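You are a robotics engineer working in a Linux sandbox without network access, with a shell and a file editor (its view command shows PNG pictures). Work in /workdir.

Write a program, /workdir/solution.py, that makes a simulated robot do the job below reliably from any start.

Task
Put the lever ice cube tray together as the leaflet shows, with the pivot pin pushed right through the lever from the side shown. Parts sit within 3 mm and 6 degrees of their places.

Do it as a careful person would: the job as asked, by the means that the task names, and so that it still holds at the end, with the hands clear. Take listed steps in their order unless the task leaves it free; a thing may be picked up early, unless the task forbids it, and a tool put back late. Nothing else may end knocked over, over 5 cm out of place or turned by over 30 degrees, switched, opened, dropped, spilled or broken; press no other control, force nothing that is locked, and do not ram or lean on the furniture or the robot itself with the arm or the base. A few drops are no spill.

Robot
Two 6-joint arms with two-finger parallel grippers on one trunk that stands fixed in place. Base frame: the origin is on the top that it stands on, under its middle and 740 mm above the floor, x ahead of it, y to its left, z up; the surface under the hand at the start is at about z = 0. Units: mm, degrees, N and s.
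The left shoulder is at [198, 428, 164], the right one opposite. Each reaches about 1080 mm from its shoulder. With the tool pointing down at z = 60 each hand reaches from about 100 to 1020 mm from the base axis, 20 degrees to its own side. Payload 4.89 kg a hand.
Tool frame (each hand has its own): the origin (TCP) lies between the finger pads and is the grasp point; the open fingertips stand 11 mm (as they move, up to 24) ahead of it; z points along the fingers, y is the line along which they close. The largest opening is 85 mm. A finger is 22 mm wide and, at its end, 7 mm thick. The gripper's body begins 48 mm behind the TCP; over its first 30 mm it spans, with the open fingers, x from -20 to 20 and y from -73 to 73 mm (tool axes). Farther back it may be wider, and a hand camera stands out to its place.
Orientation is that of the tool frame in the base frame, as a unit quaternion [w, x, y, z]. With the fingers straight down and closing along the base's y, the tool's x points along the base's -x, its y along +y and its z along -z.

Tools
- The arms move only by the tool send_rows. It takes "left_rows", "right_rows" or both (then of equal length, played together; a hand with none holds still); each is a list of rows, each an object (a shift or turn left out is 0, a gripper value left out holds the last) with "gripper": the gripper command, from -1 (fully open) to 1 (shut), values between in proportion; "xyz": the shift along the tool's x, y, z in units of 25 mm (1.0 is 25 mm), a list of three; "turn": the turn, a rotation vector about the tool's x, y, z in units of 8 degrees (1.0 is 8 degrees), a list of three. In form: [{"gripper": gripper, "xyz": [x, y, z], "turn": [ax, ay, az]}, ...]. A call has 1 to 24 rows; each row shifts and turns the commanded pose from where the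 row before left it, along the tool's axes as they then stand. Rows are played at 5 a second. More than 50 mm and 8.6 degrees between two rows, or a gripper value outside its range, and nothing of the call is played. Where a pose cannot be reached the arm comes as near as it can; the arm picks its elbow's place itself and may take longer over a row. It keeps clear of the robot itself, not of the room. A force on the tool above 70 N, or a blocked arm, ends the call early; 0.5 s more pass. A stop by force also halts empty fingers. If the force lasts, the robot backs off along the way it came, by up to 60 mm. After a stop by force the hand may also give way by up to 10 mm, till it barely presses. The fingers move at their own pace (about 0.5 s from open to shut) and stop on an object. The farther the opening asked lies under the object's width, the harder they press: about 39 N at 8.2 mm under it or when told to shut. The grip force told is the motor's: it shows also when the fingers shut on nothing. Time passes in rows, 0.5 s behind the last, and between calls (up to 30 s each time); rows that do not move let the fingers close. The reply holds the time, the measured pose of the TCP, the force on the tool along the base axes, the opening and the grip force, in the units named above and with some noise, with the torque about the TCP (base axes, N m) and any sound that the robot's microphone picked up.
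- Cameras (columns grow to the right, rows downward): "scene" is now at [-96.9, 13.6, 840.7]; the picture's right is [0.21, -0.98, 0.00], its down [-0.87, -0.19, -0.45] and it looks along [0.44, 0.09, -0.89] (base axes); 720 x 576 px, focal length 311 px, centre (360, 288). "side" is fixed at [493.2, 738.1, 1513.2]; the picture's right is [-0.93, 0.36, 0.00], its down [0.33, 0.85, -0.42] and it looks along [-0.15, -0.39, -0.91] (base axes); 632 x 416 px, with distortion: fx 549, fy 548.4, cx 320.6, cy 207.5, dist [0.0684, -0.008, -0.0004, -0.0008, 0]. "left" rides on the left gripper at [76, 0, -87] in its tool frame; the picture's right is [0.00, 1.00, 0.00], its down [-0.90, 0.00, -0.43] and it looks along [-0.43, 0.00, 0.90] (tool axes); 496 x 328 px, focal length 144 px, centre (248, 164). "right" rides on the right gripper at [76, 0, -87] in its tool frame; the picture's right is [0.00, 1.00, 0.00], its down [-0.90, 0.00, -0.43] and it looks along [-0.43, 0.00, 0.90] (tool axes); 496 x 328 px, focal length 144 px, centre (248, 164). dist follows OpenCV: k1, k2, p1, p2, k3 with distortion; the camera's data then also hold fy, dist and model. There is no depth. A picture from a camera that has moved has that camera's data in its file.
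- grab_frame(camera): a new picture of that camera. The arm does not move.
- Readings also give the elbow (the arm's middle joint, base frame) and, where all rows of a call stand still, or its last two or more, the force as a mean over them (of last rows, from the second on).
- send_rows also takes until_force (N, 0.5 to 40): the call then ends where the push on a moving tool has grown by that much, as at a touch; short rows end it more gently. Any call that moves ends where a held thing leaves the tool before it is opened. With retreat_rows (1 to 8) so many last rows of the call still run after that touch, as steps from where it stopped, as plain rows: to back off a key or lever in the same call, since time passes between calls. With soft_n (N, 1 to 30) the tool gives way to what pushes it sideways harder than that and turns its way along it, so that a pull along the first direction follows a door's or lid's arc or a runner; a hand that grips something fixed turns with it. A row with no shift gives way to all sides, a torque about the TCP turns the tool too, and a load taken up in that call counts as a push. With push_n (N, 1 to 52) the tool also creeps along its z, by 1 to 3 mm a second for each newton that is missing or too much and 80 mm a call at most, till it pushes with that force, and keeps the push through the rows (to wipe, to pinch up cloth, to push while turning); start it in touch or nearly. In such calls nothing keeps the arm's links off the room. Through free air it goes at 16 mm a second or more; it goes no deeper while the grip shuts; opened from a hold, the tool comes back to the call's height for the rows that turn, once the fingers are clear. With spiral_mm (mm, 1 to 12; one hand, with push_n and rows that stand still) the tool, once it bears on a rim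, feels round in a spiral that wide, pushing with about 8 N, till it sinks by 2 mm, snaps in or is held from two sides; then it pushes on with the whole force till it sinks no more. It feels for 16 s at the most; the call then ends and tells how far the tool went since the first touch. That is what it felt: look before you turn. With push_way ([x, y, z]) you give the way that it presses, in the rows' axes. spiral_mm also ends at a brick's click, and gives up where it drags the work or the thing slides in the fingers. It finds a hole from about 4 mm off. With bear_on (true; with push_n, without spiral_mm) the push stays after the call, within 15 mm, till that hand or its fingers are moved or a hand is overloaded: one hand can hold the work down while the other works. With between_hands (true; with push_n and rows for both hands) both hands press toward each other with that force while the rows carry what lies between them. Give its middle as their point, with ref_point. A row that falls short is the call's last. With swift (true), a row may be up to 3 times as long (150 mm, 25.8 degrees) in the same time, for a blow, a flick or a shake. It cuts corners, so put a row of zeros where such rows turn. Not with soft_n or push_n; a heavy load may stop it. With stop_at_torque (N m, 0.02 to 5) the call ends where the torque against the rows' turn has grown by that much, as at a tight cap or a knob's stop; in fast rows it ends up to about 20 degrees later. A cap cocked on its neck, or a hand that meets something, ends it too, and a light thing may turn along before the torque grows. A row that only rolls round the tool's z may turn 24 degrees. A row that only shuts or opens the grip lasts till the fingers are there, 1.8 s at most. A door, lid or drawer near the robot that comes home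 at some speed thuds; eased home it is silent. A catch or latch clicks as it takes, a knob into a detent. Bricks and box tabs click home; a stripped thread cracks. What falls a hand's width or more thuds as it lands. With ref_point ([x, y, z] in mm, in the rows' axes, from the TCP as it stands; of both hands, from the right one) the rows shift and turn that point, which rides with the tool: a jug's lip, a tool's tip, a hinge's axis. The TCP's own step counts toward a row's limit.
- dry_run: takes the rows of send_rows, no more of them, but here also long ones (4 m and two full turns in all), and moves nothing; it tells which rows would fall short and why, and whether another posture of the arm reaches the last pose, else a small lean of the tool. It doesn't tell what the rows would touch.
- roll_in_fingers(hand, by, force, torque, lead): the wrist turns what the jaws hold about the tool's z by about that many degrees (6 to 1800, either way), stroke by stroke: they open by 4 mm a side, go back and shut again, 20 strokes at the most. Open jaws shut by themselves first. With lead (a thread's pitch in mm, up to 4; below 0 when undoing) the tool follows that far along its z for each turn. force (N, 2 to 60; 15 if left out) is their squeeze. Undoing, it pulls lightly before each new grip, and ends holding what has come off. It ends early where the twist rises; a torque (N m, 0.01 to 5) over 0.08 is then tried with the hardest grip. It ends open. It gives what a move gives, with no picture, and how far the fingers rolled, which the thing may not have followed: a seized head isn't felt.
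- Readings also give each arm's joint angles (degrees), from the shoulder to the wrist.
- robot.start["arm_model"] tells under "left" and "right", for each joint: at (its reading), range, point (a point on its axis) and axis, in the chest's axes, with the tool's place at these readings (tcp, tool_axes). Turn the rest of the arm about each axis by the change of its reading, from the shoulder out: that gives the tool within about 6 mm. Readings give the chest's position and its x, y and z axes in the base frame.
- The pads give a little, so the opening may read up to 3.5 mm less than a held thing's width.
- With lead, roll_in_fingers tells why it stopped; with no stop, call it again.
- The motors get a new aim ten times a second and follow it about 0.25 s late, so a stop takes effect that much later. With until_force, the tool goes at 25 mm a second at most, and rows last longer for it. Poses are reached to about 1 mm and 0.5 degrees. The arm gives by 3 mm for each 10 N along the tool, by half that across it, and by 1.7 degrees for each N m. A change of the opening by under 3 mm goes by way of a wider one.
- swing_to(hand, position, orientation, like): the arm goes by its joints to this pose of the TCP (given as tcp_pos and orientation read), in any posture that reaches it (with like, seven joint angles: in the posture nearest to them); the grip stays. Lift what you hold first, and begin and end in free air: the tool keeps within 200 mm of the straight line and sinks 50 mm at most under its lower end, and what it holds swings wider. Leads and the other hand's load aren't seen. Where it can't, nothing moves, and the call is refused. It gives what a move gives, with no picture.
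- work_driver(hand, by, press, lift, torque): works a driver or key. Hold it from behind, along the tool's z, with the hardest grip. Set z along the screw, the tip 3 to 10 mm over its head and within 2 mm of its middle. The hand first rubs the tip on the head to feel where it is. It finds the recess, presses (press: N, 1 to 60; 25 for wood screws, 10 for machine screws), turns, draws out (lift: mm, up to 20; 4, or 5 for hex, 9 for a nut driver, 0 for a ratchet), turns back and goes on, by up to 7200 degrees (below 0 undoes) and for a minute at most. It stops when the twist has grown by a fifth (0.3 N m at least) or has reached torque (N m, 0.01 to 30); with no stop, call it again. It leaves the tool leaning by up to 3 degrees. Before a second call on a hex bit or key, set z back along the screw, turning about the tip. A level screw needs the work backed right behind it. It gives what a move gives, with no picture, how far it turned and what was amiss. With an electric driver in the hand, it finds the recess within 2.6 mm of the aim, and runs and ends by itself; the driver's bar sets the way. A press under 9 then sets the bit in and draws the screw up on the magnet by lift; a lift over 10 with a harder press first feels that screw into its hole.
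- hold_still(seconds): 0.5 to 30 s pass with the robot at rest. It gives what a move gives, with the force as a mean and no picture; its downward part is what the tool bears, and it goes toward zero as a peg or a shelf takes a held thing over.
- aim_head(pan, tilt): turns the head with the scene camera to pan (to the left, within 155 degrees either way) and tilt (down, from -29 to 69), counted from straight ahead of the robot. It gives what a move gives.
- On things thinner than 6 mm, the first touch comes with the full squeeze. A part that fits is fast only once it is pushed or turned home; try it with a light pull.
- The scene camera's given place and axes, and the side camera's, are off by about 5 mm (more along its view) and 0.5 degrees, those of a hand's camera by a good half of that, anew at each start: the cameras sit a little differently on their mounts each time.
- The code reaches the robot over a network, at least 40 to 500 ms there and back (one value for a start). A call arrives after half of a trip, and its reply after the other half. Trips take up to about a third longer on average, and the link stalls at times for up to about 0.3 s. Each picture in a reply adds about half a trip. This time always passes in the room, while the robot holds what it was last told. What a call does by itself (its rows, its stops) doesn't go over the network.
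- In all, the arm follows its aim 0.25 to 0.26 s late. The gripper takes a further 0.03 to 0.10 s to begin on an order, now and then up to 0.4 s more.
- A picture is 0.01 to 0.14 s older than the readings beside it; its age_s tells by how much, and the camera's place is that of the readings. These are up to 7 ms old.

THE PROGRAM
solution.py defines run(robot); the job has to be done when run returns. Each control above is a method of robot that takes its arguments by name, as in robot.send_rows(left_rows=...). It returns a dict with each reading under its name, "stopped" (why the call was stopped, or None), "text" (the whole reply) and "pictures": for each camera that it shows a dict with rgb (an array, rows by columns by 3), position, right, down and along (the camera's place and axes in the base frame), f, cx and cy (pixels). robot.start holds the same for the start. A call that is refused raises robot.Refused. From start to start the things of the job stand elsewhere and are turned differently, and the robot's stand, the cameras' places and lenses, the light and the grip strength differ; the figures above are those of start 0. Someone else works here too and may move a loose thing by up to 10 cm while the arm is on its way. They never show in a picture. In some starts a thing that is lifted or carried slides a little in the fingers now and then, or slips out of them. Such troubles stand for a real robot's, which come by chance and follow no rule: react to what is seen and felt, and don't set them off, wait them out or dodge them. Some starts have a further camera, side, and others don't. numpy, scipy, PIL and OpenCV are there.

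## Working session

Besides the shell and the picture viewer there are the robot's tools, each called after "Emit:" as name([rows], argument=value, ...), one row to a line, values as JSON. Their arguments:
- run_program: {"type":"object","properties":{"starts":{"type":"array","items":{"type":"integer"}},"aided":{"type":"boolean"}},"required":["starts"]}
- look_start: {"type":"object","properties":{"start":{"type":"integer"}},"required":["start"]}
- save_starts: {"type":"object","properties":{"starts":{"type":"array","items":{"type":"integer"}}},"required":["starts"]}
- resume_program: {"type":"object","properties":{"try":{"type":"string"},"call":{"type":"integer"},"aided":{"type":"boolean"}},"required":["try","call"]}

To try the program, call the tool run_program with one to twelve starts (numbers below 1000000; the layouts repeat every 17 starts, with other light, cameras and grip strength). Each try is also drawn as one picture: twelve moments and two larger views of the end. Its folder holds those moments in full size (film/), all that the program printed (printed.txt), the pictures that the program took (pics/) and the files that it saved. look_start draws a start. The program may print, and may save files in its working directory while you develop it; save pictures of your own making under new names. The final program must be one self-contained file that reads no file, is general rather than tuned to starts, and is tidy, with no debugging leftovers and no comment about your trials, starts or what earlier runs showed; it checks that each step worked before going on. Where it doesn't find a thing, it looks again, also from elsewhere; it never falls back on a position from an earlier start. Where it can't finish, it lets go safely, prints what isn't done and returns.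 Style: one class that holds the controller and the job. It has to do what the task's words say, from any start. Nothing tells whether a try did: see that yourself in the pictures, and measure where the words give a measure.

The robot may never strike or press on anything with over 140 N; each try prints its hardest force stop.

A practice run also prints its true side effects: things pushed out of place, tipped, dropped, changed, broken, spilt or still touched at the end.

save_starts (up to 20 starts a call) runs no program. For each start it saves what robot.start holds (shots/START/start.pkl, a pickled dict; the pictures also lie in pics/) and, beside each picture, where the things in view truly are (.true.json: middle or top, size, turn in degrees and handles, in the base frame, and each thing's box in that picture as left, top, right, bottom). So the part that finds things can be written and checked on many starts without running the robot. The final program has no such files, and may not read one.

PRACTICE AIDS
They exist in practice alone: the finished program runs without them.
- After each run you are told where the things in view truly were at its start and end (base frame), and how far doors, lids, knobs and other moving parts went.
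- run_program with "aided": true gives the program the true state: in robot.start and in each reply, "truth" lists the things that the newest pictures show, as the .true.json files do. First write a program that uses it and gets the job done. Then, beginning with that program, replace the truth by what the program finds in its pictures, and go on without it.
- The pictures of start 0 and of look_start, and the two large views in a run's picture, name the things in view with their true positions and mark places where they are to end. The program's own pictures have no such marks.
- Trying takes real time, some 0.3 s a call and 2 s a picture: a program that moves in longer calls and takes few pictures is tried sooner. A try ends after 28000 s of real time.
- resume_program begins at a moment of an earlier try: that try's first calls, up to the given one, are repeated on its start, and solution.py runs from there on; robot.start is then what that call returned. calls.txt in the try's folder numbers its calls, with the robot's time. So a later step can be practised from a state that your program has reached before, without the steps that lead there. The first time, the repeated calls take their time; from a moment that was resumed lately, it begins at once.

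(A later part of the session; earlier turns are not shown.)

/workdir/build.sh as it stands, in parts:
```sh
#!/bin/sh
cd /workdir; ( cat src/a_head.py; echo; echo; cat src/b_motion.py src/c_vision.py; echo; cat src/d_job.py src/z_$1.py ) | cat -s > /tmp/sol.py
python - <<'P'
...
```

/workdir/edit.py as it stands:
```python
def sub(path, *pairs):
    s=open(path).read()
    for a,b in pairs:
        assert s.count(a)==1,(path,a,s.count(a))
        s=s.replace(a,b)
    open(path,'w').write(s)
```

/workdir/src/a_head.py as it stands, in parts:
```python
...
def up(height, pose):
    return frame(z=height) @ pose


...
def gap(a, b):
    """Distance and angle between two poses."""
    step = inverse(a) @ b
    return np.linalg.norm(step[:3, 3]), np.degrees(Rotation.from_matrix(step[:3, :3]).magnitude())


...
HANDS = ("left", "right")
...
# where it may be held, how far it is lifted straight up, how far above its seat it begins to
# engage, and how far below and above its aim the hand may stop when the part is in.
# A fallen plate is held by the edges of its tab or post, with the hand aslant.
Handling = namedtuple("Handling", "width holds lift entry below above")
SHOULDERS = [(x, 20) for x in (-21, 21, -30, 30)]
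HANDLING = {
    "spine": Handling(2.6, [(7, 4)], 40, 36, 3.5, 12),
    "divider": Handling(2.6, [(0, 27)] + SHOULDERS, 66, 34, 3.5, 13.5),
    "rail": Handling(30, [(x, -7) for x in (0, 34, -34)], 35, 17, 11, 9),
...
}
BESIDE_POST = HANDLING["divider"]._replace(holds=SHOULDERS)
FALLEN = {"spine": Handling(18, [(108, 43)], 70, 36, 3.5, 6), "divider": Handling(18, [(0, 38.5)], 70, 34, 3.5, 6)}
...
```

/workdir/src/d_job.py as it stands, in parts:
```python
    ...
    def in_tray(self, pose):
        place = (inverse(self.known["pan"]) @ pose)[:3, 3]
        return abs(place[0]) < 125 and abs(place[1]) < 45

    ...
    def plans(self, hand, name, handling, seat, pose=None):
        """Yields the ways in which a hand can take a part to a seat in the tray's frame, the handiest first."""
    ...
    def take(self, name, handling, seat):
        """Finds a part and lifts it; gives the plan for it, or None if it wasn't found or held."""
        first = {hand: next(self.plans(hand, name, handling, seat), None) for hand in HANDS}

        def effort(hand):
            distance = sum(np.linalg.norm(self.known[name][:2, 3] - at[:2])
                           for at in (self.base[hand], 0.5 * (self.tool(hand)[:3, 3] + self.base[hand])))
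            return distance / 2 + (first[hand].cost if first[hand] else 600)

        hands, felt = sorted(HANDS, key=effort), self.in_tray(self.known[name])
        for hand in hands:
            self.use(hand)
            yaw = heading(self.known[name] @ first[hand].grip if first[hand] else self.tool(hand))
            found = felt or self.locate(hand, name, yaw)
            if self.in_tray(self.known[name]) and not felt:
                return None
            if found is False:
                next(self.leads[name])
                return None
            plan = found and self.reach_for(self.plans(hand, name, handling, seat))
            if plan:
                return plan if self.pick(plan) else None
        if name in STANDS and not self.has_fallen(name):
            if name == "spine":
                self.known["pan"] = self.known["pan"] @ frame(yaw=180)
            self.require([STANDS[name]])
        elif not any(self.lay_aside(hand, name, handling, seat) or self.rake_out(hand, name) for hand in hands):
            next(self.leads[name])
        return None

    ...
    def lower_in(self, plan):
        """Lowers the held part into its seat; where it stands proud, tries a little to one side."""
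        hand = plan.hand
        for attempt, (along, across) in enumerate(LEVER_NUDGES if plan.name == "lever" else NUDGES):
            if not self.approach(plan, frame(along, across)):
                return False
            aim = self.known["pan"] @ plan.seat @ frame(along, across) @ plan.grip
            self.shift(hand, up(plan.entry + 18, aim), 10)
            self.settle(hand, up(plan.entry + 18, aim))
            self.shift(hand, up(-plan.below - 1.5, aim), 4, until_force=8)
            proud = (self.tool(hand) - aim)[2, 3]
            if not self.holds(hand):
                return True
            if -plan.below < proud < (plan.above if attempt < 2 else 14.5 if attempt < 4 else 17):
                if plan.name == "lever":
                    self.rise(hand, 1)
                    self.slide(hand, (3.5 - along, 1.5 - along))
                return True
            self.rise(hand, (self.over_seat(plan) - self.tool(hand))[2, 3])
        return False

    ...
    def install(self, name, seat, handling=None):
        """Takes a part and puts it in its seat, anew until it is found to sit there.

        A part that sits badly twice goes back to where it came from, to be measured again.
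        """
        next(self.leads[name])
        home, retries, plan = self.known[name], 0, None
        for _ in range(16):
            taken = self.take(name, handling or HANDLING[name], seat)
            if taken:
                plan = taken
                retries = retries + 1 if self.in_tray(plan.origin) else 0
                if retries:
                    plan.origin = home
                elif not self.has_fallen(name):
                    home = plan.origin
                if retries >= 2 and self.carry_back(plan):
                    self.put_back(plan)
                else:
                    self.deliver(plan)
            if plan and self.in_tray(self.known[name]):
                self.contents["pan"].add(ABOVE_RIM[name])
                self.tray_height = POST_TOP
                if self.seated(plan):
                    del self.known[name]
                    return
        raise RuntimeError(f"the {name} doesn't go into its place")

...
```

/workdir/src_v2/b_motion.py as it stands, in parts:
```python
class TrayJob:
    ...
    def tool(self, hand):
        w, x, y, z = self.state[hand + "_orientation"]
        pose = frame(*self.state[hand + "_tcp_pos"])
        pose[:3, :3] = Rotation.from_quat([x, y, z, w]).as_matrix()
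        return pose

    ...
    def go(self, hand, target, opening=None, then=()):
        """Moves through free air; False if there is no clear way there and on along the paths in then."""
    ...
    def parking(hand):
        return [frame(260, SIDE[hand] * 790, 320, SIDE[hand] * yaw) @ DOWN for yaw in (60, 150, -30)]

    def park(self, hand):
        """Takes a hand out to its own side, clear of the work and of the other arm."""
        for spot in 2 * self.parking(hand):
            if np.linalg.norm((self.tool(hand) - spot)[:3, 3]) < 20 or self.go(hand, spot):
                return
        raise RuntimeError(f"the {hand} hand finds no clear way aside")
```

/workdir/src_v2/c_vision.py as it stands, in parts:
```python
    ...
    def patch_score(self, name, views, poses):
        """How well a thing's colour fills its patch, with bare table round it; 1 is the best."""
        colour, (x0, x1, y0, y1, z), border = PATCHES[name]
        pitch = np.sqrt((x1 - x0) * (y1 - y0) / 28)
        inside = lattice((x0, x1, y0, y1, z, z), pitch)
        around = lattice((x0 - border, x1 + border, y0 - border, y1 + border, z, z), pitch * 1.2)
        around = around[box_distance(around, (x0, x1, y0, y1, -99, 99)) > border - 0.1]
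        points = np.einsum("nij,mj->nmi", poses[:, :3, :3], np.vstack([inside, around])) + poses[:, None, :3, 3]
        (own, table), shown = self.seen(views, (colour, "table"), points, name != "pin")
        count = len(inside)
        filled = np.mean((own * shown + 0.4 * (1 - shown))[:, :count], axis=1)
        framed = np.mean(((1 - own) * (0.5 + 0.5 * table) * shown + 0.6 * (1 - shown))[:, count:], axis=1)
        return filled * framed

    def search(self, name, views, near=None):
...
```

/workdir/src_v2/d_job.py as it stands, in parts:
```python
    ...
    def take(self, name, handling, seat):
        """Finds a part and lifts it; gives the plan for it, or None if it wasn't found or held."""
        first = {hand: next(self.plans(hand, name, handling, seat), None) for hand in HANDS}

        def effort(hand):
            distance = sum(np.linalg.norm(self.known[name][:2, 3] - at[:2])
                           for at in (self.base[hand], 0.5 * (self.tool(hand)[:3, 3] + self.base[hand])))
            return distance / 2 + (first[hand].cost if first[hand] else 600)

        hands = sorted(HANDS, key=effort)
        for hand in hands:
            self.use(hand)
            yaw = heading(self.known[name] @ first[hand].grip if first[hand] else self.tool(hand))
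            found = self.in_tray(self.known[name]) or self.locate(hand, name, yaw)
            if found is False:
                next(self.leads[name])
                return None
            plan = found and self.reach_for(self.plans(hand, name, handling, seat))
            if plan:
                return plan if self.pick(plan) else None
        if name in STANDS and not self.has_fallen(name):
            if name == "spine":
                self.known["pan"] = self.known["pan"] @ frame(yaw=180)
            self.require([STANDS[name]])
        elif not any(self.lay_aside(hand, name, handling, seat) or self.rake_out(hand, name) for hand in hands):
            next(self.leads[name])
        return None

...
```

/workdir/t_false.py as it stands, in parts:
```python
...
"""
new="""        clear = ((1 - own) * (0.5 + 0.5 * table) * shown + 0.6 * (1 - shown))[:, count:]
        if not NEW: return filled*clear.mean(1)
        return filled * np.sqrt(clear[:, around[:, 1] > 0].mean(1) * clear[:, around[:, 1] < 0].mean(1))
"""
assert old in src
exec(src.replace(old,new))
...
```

```bash
cd /workdir; python3 - <<'E'
from edit import sub
sub('src/c_vision.py',
('''        framed = np.mean(((1 - own) * (0.5 + 0.5 * table) * shown + 0.6 * (1 - shown))[:, count:], axis=1)
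        return filled * framed
''','''        clear = ((1 - own) * (0.5 + 0.5 * table) * shown + 0.6 * (1 - shown))[:, count:]
        if colour in ("wood", "red"):  # like the wall and the floor, which have the table on one side only
            return filled * np.sqrt(clear[:, around[:, 1] > 0].mean(1) * clear[:, around[:, 1] < 0].mean(1))
        return filled * clear.mean(1)
'''))
sub('src/b_motion.py',
('''        for spot in 2 * self.parking(hand):
            if np.linalg.norm((self.tool(hand) - spot)[:3, 3]) < 20 or self.go(hand, spot):
                return
''','''        for _ in range(4):
            for spot in self.parking(hand):
                if np.linalg.norm((self.tool(hand) - spot)[:3, 3]) < 20 or self.go(hand, spot):
                    return
            self.go(hand, up(60, self.tool(hand)))
'''))
sub('src/a_head.py',
('''# engage, and how far below and above its aim the hand may stop when the part is in.
# A fallen plate is held by the edges of its tab or post, with the hand aslant.
''','''# engage, and how far below and above its aim the hand may stop when the part is in, since a
# part may have slid in the fingers. A plate that is only half in its slot stops above HALF_IN.
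# A fallen plate is held by the edges of its tab or post, with the hand aslant.
HALF_IN = 13.5
'''),
('Handling(2.6, [(7, 4)], 40, 36, 3.5, 12)','Handling(2.6, [(7, 4)], 40, 36, 3.5, 27)'),
('SHOULDERS, 66, 34, 3.5, 13.5)','SHOULDERS, 66, 34, 3.5, 22)'),
('_replace(holds=SHOULDERS)','_replace(holds=SHOULDERS, above=HALF_IN)'))
sub('src/d_job.py',
('''            if -plan.below < proud < (plan.above if attempt < 2 else 14.5 if attempt < 4 else 17):
''','''            if -plan.below < proud < max(plan.above, 0 if attempt < 2 else 14.5 if attempt < 4 else 17):
'''),
('''                    plan.origin = home
''','''                    plan.origin, plan.above = home, min(plan.above, HALF_IN)
'''),
('''        first = {hand: next(self.plans(hand, name, handling, seat), None) for hand in HANDS}

        def effort(hand):
''','''        first = {hand: next(self.plans(hand, name, handling, seat), None) for hand in HANDS}
        felt = self.in_tray(self.known[name])

        def effort(hand):
            if felt:
                return gap(self.tool(hand), self.known[name])[0]
'''),
('''        hands, felt = sorted(HANDS, key=effort), self.in_tray(self.known[name])
''','''        hands = sorted(HANDS, key=effort)
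'''))
E
awk 'length>120' src/[a-d]*.py; for s in 112 113 122 126 128 114 116; do echo == $s; sed -n '/TESTDOUBT/,$p' runs/030_start$s/log.txt | grep -v "go FAIL\|align\|search\|touch_down\|pivot_place" | grep -v "divider True" | head -32 | cut -c1-110; done 2>&1 | head -150
```

```text
        self.saved.append(dict(tag=tag, hand=hand, pic=r['pictures'][hand], tool=self.tool(hand), width=self.width(hand), truth=r.get('truth')))
            for n,z in ((('spine',100),('rail',95),('lever',85),('pin',75)) if h=='right' else (('divider stand',115),)):
                    T=self.known[n]@frame(x,0,0,flip+(90 if h=='left' else 0))@frame(0,0,z-24-self.known[n][2,3],0,lean)@DOWN@frame(0,0,-24)
== 112
 502   TESTDOUBT rail lost
 502  seated rail False
 506   locate rail False
 622   seek ['rail']
 634  seated rail True
 648   pick right lever False grip [-4.  -0.  25.4] x [ 1. -0. -0.] w 46.4
 667   pick right lever True grip [-37.8  -0.   26.5] x [ 1.  -0.   0.2] w 22.1
 671      INHAND lever [ 0.2 -0.1 -5.5] tilt 21
 674   approach True [-2.  -0.4]
 684  lower_in lever True off [ 3.5 -0.2 -0.9] F [-0.5  0.1  0.2] w 22.1
 696   offset_in_tray lever (array([ 2. , -1.5]), np.float64(0.9))
 696   TESTDOUBT lever off
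 696  seated lever False
 721   pick left lever True grip [-3.9  0.  26.3] x [-1.  0. -0.] w 22.1
 726   approach True [-2.  -0.4]
 738   approach True [-4.5 -0.4]
 749  lower_in lever True off [-2.4 -0.6 -0.4] F [-1.2  1.4 -1. ] w 22.1
 760   offset_in_tray lever (array([ 2.7, -0.5]), np.float64(-0.2))
 760   TESTDOUBT lever off
 760  seated lever False
 772   pick left lever True grip [-3.9  0.  24.9] x [-1.  0. -0.] w 21.8
 777  carry_back lever True
 778   carry_back lever True
 786  put_back lever None
 805   pick left lever True grip [-3.9  0.  26.3] x [-1.  0. -0.] w 22.2
 813   approach True [-2.  -0.4]
 825   approach True [-4.5 -0.4]
 837   approach True [-2.   0.8]
 851  lower_in lever True off [-1.5  1.4 -8.4] F [ 0.6  0.6 -0.6] w 22.2
 862   offset_in_tray lever (array([11.9,  1.4]), np.float64(-0.0))
 862  seated lever False
 872   pick left lever True grip [-3.4  0.  25.9] x [-1.  0. -0.] w 21.8
== 113
 195   TESTDOUBT divider ok
 232   TESTDOUBT divider ok
 272   TESTDOUBT divider ok
 317   TESTDOUBT divider off
 317  seated divider False
 325   pick left divider False grip [-0.   0.  50.9] x [-1.  0. -0.] w 26.8
 331   TESTDOUBT divider off
 331  seated divider False
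 340   pick left divider False grip [-0.   0.  50.9] x [-1.  0. -0.] w 26.6
 450   pick right rail True grip [-0.3  0.  16.6] x [-1.  0. -0.] w 30.0
 462  lower_in rail True off [-0.4  0.1  0.3] F [-0.9 -0.8 -0.5] w 30.0
 473  seated rail True
 499   pick right lever True grip [37.9  0.  27.8] x [-0.9  0.   0.5] w 22.0
 509   approach True [-2.  -0.4]
 519  lower_in lever True off [-0.5 -0.4 -1.3] F [-1.3  0.4  0.5] w 22.0
 531   offset_in_tray lever (array([ 0.5, -0. ]), np.float64(-0.1))
 531   TESTDOUBT lever off
 531  seated lever False
 540   pick right lever True grip [-4.1  0.  26.6] x [-1.  0. -0.] w 22.2
 542      INHAND lever [-1.7 -0.4 -0.1] tilt 0
 544   approach True [-2.  -0.4]
 555  lower_in lever True off [-1.3 -0.7 -0.7] F [ 0.9 -0.6  2.3] w 22.2
 566   offset_in_tray lever (array([ 1.4, -0.4]), np.float64(0.2))
 566   TESTDOUBT lever off
 566  seated lever False
 575   pick right lever True grip [-4.5  0.  26. ] x [-1.  0. -0.] w 22.2
 582  carry_back lever True
 584   carry_back lever True
 592  put_back lever None
 608   pick right lever True grip [37.7  0.  27.9] x [-0.9  0.   0.5] w 21.9
 622   approach True [-2.  -0.4]
 632  lower_in lever True off [-0.7 -0.1 -1.9] F [-1.8  0.1  1.4] w 21.9
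== 122
 176   TESTDOUBT divider ok
 209   TESTDOUBT divider off
 209  seated divider False
 217   pick left divider False grip [ 0.  -0.  50.9] x [ 1. -0. -0.] w 26.7
 223   TESTDOUBT divider off
 223  seated divider False
 230   pick left divider False grip [ 0.  -0.  50.9] x [ 1. -0. -0.] w 26.8
 319      INHAND divider [-0.4 -0.3 -4.9] tilt 0
 393   pick right rail True grip [ 0.   0.  16.8] x [-1.  0. -0.] w 29.5
 405  lower_in rail True off [-0.  -0.4 -0. ] F [-0.3  0.1 -1.3] w 29.5
 415   TESTDOUBT rail lost
 415  seated rail False
 419   locate rail False
 520   seek ['rail']
 531  seated rail True
 560   pick right lever True grip [81.4  0.  27.4] x [-0.9  0.   0.5] w 22.0
 574   approach True [-2.  -0.4]
 583  lower_in lever True off [-1.1  0.1 -1. ] F [-0.2  0.2  0.8] w 22.0
 596   offset_in_tray lever (array([0.5, 0.3]), np.float64(-0.0))
 596   TESTDOUBT lever off
 596  seated lever False
 604   pick right lever True grip [-3.8  0.  24.8] x [-1.  0. -0.] w 21.5
 606      INHAND lever [1.8 0.1 0.7] tilt 0
 608   approach True [-2.  -0.4]
 617   approach True [-4.5 -0.4]
 627   approach True [-2.   0.8]
 636  lower_in lever True off [-1.6  1.   0.3] F [1.2 0.2 1.2] w 22.0
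 645   offset_in_tray lever (array([1.7, 1.8]), np.float64(-0.8))
 645   TESTDOUBT lever off
 645  seated lever False
 653   pick right lever True grip [-5.   0.  25.6] x [-1.  0. -0.] w 22.0
 653  carry_back lever False
== 126
 187   TESTDOUBT divider ok
 224   TESTDOUBT divider ok
 264   TESTDOUBT divider ok
 301   TESTDOUBT divider ok
 340   TESTDOUBT divider off
 340  seated divider False
 349   pick left divider False grip [ 0.  -0.  50.9] x [ 1. -0. -0.] w 26.5
 356   TESTDOUBT divider off
 356  seated divider False
 364   pick left divider False grip [ 0.  -0.  50.9] x [ 1. -0. -0.] w 27.0
 443   pick right rail True grip [38.6  0.  16.4] x [-1.   0.   0.2] w 30.3
 455  lower_in rail True off [-0.1 -0.2 -0. ] F [-0.2  0.3  0.5] w 30.3
 465   TESTDOUBT rail off
 465  seated rail False
 476   pick right rail True grip [-0.4  0.  16.5] x [-1.  0. -0.] w 30.2
 486  lower_in rail True off [ 0.8 -1.5  0.6] F [0.3 0.  0.4] w 29.7
 497   TESTDOUBT rail off
 497  seated rail False
 506   pick right rail True grip [-0.9  0.  17.5] x [-1.  0. -0.] w 30.1
 513  carry_back rail True
 514   carry_back rail True
 521  put_back rail None
 532   pick right rail True grip [38.2  0.  18.1] x [-1.   0.   0.2] w 30.3
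 544  lower_in rail True off [ 0.3 -0.3  0.1] F [ 0.4  1.  -1.3] w 30.3
 555  seated rail True
 569   pick right lever True grip [30.6  0.  27.3] x [-1.   0.   0.2] w 21.9
 575   approach True [-2.  -0.4]
 586  lower_in lever True off [-2.3 -0.5 -0.7] F [-0.1 -0.1  0.7] w 21.9
 596   offset_in_tray lever (array([ 3.7, -1.1]), np.float64(0.4))
 596  seated lever False
 605   pick right lever True grip [-3.7  0.  25.1] x [-1.  0. -0.] w 22.3
 609   approach True [-2.  -0.4]
== 128
 427   TESTDOUBT rail lost
 427  seated rail False
 430   locate rail False
 541   seek ['rail']
 553  seated rail True
 570   pick right lever True grip [-7.9  0.  27.3] x [-1.   0.  -0.2] w 21.7
 579   approach True [-2.  -0.4]
 589  lower_in lever True off [-2.1 -0.1 -0.3] F [-0.1 -0.5  1.3] w 21.7
 599   offset_in_tray lever (array([ 1.8, -0.2]), np.float64(-0.3))
 599   TESTDOUBT lever off
 599  seated lever False
 624   pick left lever True grip [-3.8 -0.  25.5] x [ 1. -0. -0.] w 22.2
 628   approach True [-2.  -0.4]
 640   approach True [-4.5 -0.4]
 649  lower_in lever True off [ 2.7  1.  -0.1] F [ 0.4  0.1 -0.3] w 22.2
 659   offset_in_tray lever (array([ 1., -0.]), np.float64(0.0))
 659   TESTDOUBT lever off
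```

```bash
cd /workdir; cat build.sh; wc -l src/{a_head,b_motion,c_vision,d_job,z_debug,z_final}.py; cat src/z_debug.py; cat src/z_final.py
```

```text
#!/bin/sh
cd /workdir; ( cat src/a_head.py; echo; echo; cat src/b_motion.py src/c_vision.py; echo; cat src/d_job.py src/z_$1.py ) | cat -s > /tmp/sol.py
python - <<'P'
import re
s=open('/tmp/sol.py').read()
s=re.sub(r'\n\n(def |class |# The robot\.)',r'\n\n\n\1',s)
open('/workdir/solution.py','w').write(s)
P
python -m py_compile solution.py && wc -l solution.py
  216 src/a_head.py
  286 src/b_motion.py
  250 src/c_vision.py
  658 src/d_job.py
  144 src/z_debug.py
    4 src/z_final.py
 1558 total


DROPS = {}
DOUBTS = True

def run(robot):
    import pickle, sys, functools, traceback, time
    np.set_printoptions(precision=1, suppress=True, linewidth=200)
    NAMES = {'ice cube pan': 'pan', 'slotted spine': 'spine', 'link rail': 'rail', 'pivot pin': 'pin'}
    job = TrayJob(robot)
    snaps, log, stack, last = [], [], [], {'truth': None}
    out = sys.stdout
    sys.stdout = open('log.txt', 'w')

    def true_pose(t):
        n = NAMES.get(t['name'], t['name']); x, y, _ = t['centre']; T = frame(x, y, t['foot_top_z'][0], t['yaw'])
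        if n == 'divider': T = T @ frame(yaw=90)
        if n == 'pin': T = T @ frame(yaw=90) @ frame(-4)
        if n == 'leaflet': T = T @ frame(yaw=90) @ frame(-96) @ frame(yaw=180, pitch=65)
        return n, T

    def versus(name, P):
        C = [(true_pose(t)[1], t) for t in last['truth'] or [] if true_pose(t)[0] == name]
        if not C or P is None: return ''
        T, t = min(C, key=lambda c: np.linalg.norm((c[0] - P)[:2, 3])); d = inverse(T) @ P
        return f"err {d[:3, 3]} {wrap(heading(P) - heading(T), 360 if name in ('spine', 'lever', 'pin') else 180):.1f} tilt {t['tilt']}"

    def say(*a): print(f"{job.state['t']:4.0f}", ' ' * len(stack), *a, flush=True)

    def wrapper(name, report):
        inner = getattr(job, name)

        def outer(*a, **k):
            stack.append(name)
            try: r = inner(*a, **k)
            finally: stack.pop()
            text = report(r, *a, **k)
            if text: say(name, text)
            return r
        setattr(job, name, outer)

    plain = job.call

    def call(control, **k):
        r = plain(control, **k)
        if r.get('truth') is not None and control == 'grab_frame': last['truth'] = r['truth']
        log.append(dict(control=control, args=k, tag='/'.join(stack), reply={a: b for a, b in r.items() if a != 'pictures'}))
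        if control == 'grab_frame':
            h = k['camera']; L = job.load[h]
            snaps.append(dict(tag='/'.join(stack), hand=h, pic=r['pictures'][h], tool=job.tool(h), width=job.width(h), t=job.state['t'],
                              truth=r.get('truth'), mount=job.mount[h], known=dict(job.known), load=L and (L.name, L.grip)))
            if L and r.get('truth'):
                E = job.tool(h) @ inverse(L.grip); x = EXTENT[L.name]
                c = apply(E, [(x[0] + x[1]) / 2, 0, x[5] / 2])
                C = [t for t in r['truth'] if true_pose(t)[0] == L.name]
                if C:
                    t = min(C, key=lambda t: np.linalg.norm(t['centre'] - c)); d = (t['centre'] - c) @ E[:3, :3]
                    if np.abs(d).max() > 1.5: say('INHAND', L.name, d, 'tilt', t['tilt'])
        elif (r['stopped'] and 'changed' not in r['stopped']) or r.get('sound'):
            say('STOP', '/'.join(stack), r['stopped'], r.get('sound'))
        return r
    job.call = call

    rng = np.random.default_rng(int(robot.start['pictures']['scene']['rgb'].sum()))
    CHANCE = DROPS
    chances = {n: list(c) for n, c in CHANCE.items()}
    real_pick = job.pick

    def pick(plan):
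        ok = real_pick(plan)
        c = chances.get(plan.name)
        if ok and c and rng.random() < c.pop(0):
            h = plan.hand
            d = rng.normal(size=2) * rng.choice([1, 3, 8]); turn = rng.normal(size=2) * 2
            job.shift(h, frame(*d, rng.uniform(-12, 10)) @ job.tool(h) @ frame(yaw=turn[0], roll=turn[1]))
            job.load[h] = None
            job.set_opening(h, plan.opening)
            r = job.call('send_rows', **{h + '_rows': [{}] * 5})
            say('TESTDROP', plan.name, d, [(t['centre'], t['yaw'], t['tilt']) for t in r.get('truth') or [] if true_pose(t)[0] == plan.name and (t['tilt'] > 4 or plan.name != 'divider')])
            return False
        return ok
    job.pick = pick

    doubts = {}
    if DOUBTS:
        doubts = {'spine': [[], [], ['off', 'off']][rng.integers(3)],
                  'divider': [[], ['ok'] * int(rng.integers(6)) + ['off', 'off']][rng.integers(2)],
                  'rail': [[], ['off', 'off'], ['lost']][rng.integers(3)],
                  'lever': [['off', 'off', 'off'], ['off', 'off', 'off'], ['lost']][rng.integers(3)]}
        say('DOUBTS', doubts)
    real_seated = job.seated

    def seated(plan):
        ok = real_seated(plan)
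        d = doubts.get(plan.name)
        if ok and d:
            kind = d.pop(0)
            say('TESTDOUBT', plan.name, kind)
            if kind == 'lost': job.known[plan.name] = plan.origin
            return kind == 'ok'
        return ok
    job.seated = seated
    wrapper('carry_back', lambda r, p: f'{p.name} {r}')

    def placed(r, plan):
        text = f'{plan.name} {r}'
        return text

    def inhand(r, plan):
        s = job.state; h = plan.hand
        d = inverse(job.known['pan'] @ plan.seat @ plan.grip) @ job.tool(h)
        return f"{plan.name} {r} off {d[:3, 3]} F {np.array(s[h + '_ft_force']) @ job.tool(h)[:3, :3]} w {job.width(h)}"

    wrapper('search', lambda r, n, v, near=None: f'{n} {r[1]:.2f} {versus(n, r[0])}' if near is None or r[1] < FOUND[n] else '')
    wrapper('align', lambda r, n, *a, **k: f'{n} {r[1]:.2f} {versus(n, r[0])} #{len(snaps) - 1}')
    wrapper('fit', lambda r, n, *a, **k: f'cal {r[1]:.2f} {len(a[1])} {versus(n, r[0])}' if k.get('calibrate') else '')
    wrapper('go', lambda r, h, T, *a, **k: '' if r else f'FAIL {h} {T[:3, 3]} {heading(T):.0f}')
    wrapper('locate', lambda r, h, n, y: '' if r else f'{n} {r}')
    wrapper('seek', lambda r, n, *a: str(n))
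    wrapper('pick', lambda r, p: f'{p.hand} {p.name} {r} grip {p.grip[:3, 3]} x {p.grip[:3, 0]} w {job.width(p.hand)}')
    wrapper('approach', lambda r, p, o: f'{r} {o[:2, 3]}' if not r or o[:2, 3].any() else '')
    wrapper('lower_in', inhand); wrapper('push_in', inhand)
    wrapper('pivot_place', lambda r, h: str(r))
    wrapper('touch_down', lambda r, *a: f'{r:.1f}')
    wrapper('offset_in_tray', lambda r, h, n, *s: f'{n} {None if r is None else (r[:2, 3], round(heading(r), 1))}')
    wrapper('seated', placed); wrapper('put_back', placed)
    wrapper('lay_aside', lambda r, h, n, *a: f'{h} {n} {r} {job.known[n][:3, 3]}')
    wrapper('locate_fallen', lambda r, h, n: f'{n} {r} {job.known[n][:3, 3]} x {job.known[n][:3, 0] * 10} z {job.known[n][:3, 2] * 10} ' + str([(t['centre'], t['yaw'], t['tilt']) for t in last['truth'] or [] if true_pose(t)[0] == n and t['tilt'] > 10]))
    wrapper('fit_outline', lambda r, *a: f'{r[1]:.2f} #{len(snaps) - 1}')
    for n in ('inspect', 'park', 'use', 'release', 'take', 'settle'): wrapper(n, lambda *a, **k: '')
    try:
        job.run()
    except Exception:
        print(traceback.format_exc())
    finally:
        r = robot.grab_frame(camera='scene')
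        T = {true_pose(t)[0]: t for t in r.get('truth') or []}
        if 'pan' in T:
            P = job.known['pan']; c = np.array(T['pan']['centre'])
            say('END', [(n, ((t['centre'] - c) @ P[:3, :3]).round(1).tolist(), round(wrap(t['yaw'] - T['pan']['yaw'], 180)), t['tilt']) for n, t in T.items() if n in ('spine', 'rail', 'lever', 'pin')])
        say('cpu', time.process_time())
        pickle.dump(snaps, open('snaps.pkl', 'wb')); pickle.dump(log, open('log.pkl', 'wb'))
        sys.stdout.close(); sys.stdout = out
        print([l for l in open('log.txt') if l.startswith(('The tray', 'Not done', 'Traceback'))])


def run(robot):
    TrayJob(robot).run()
```

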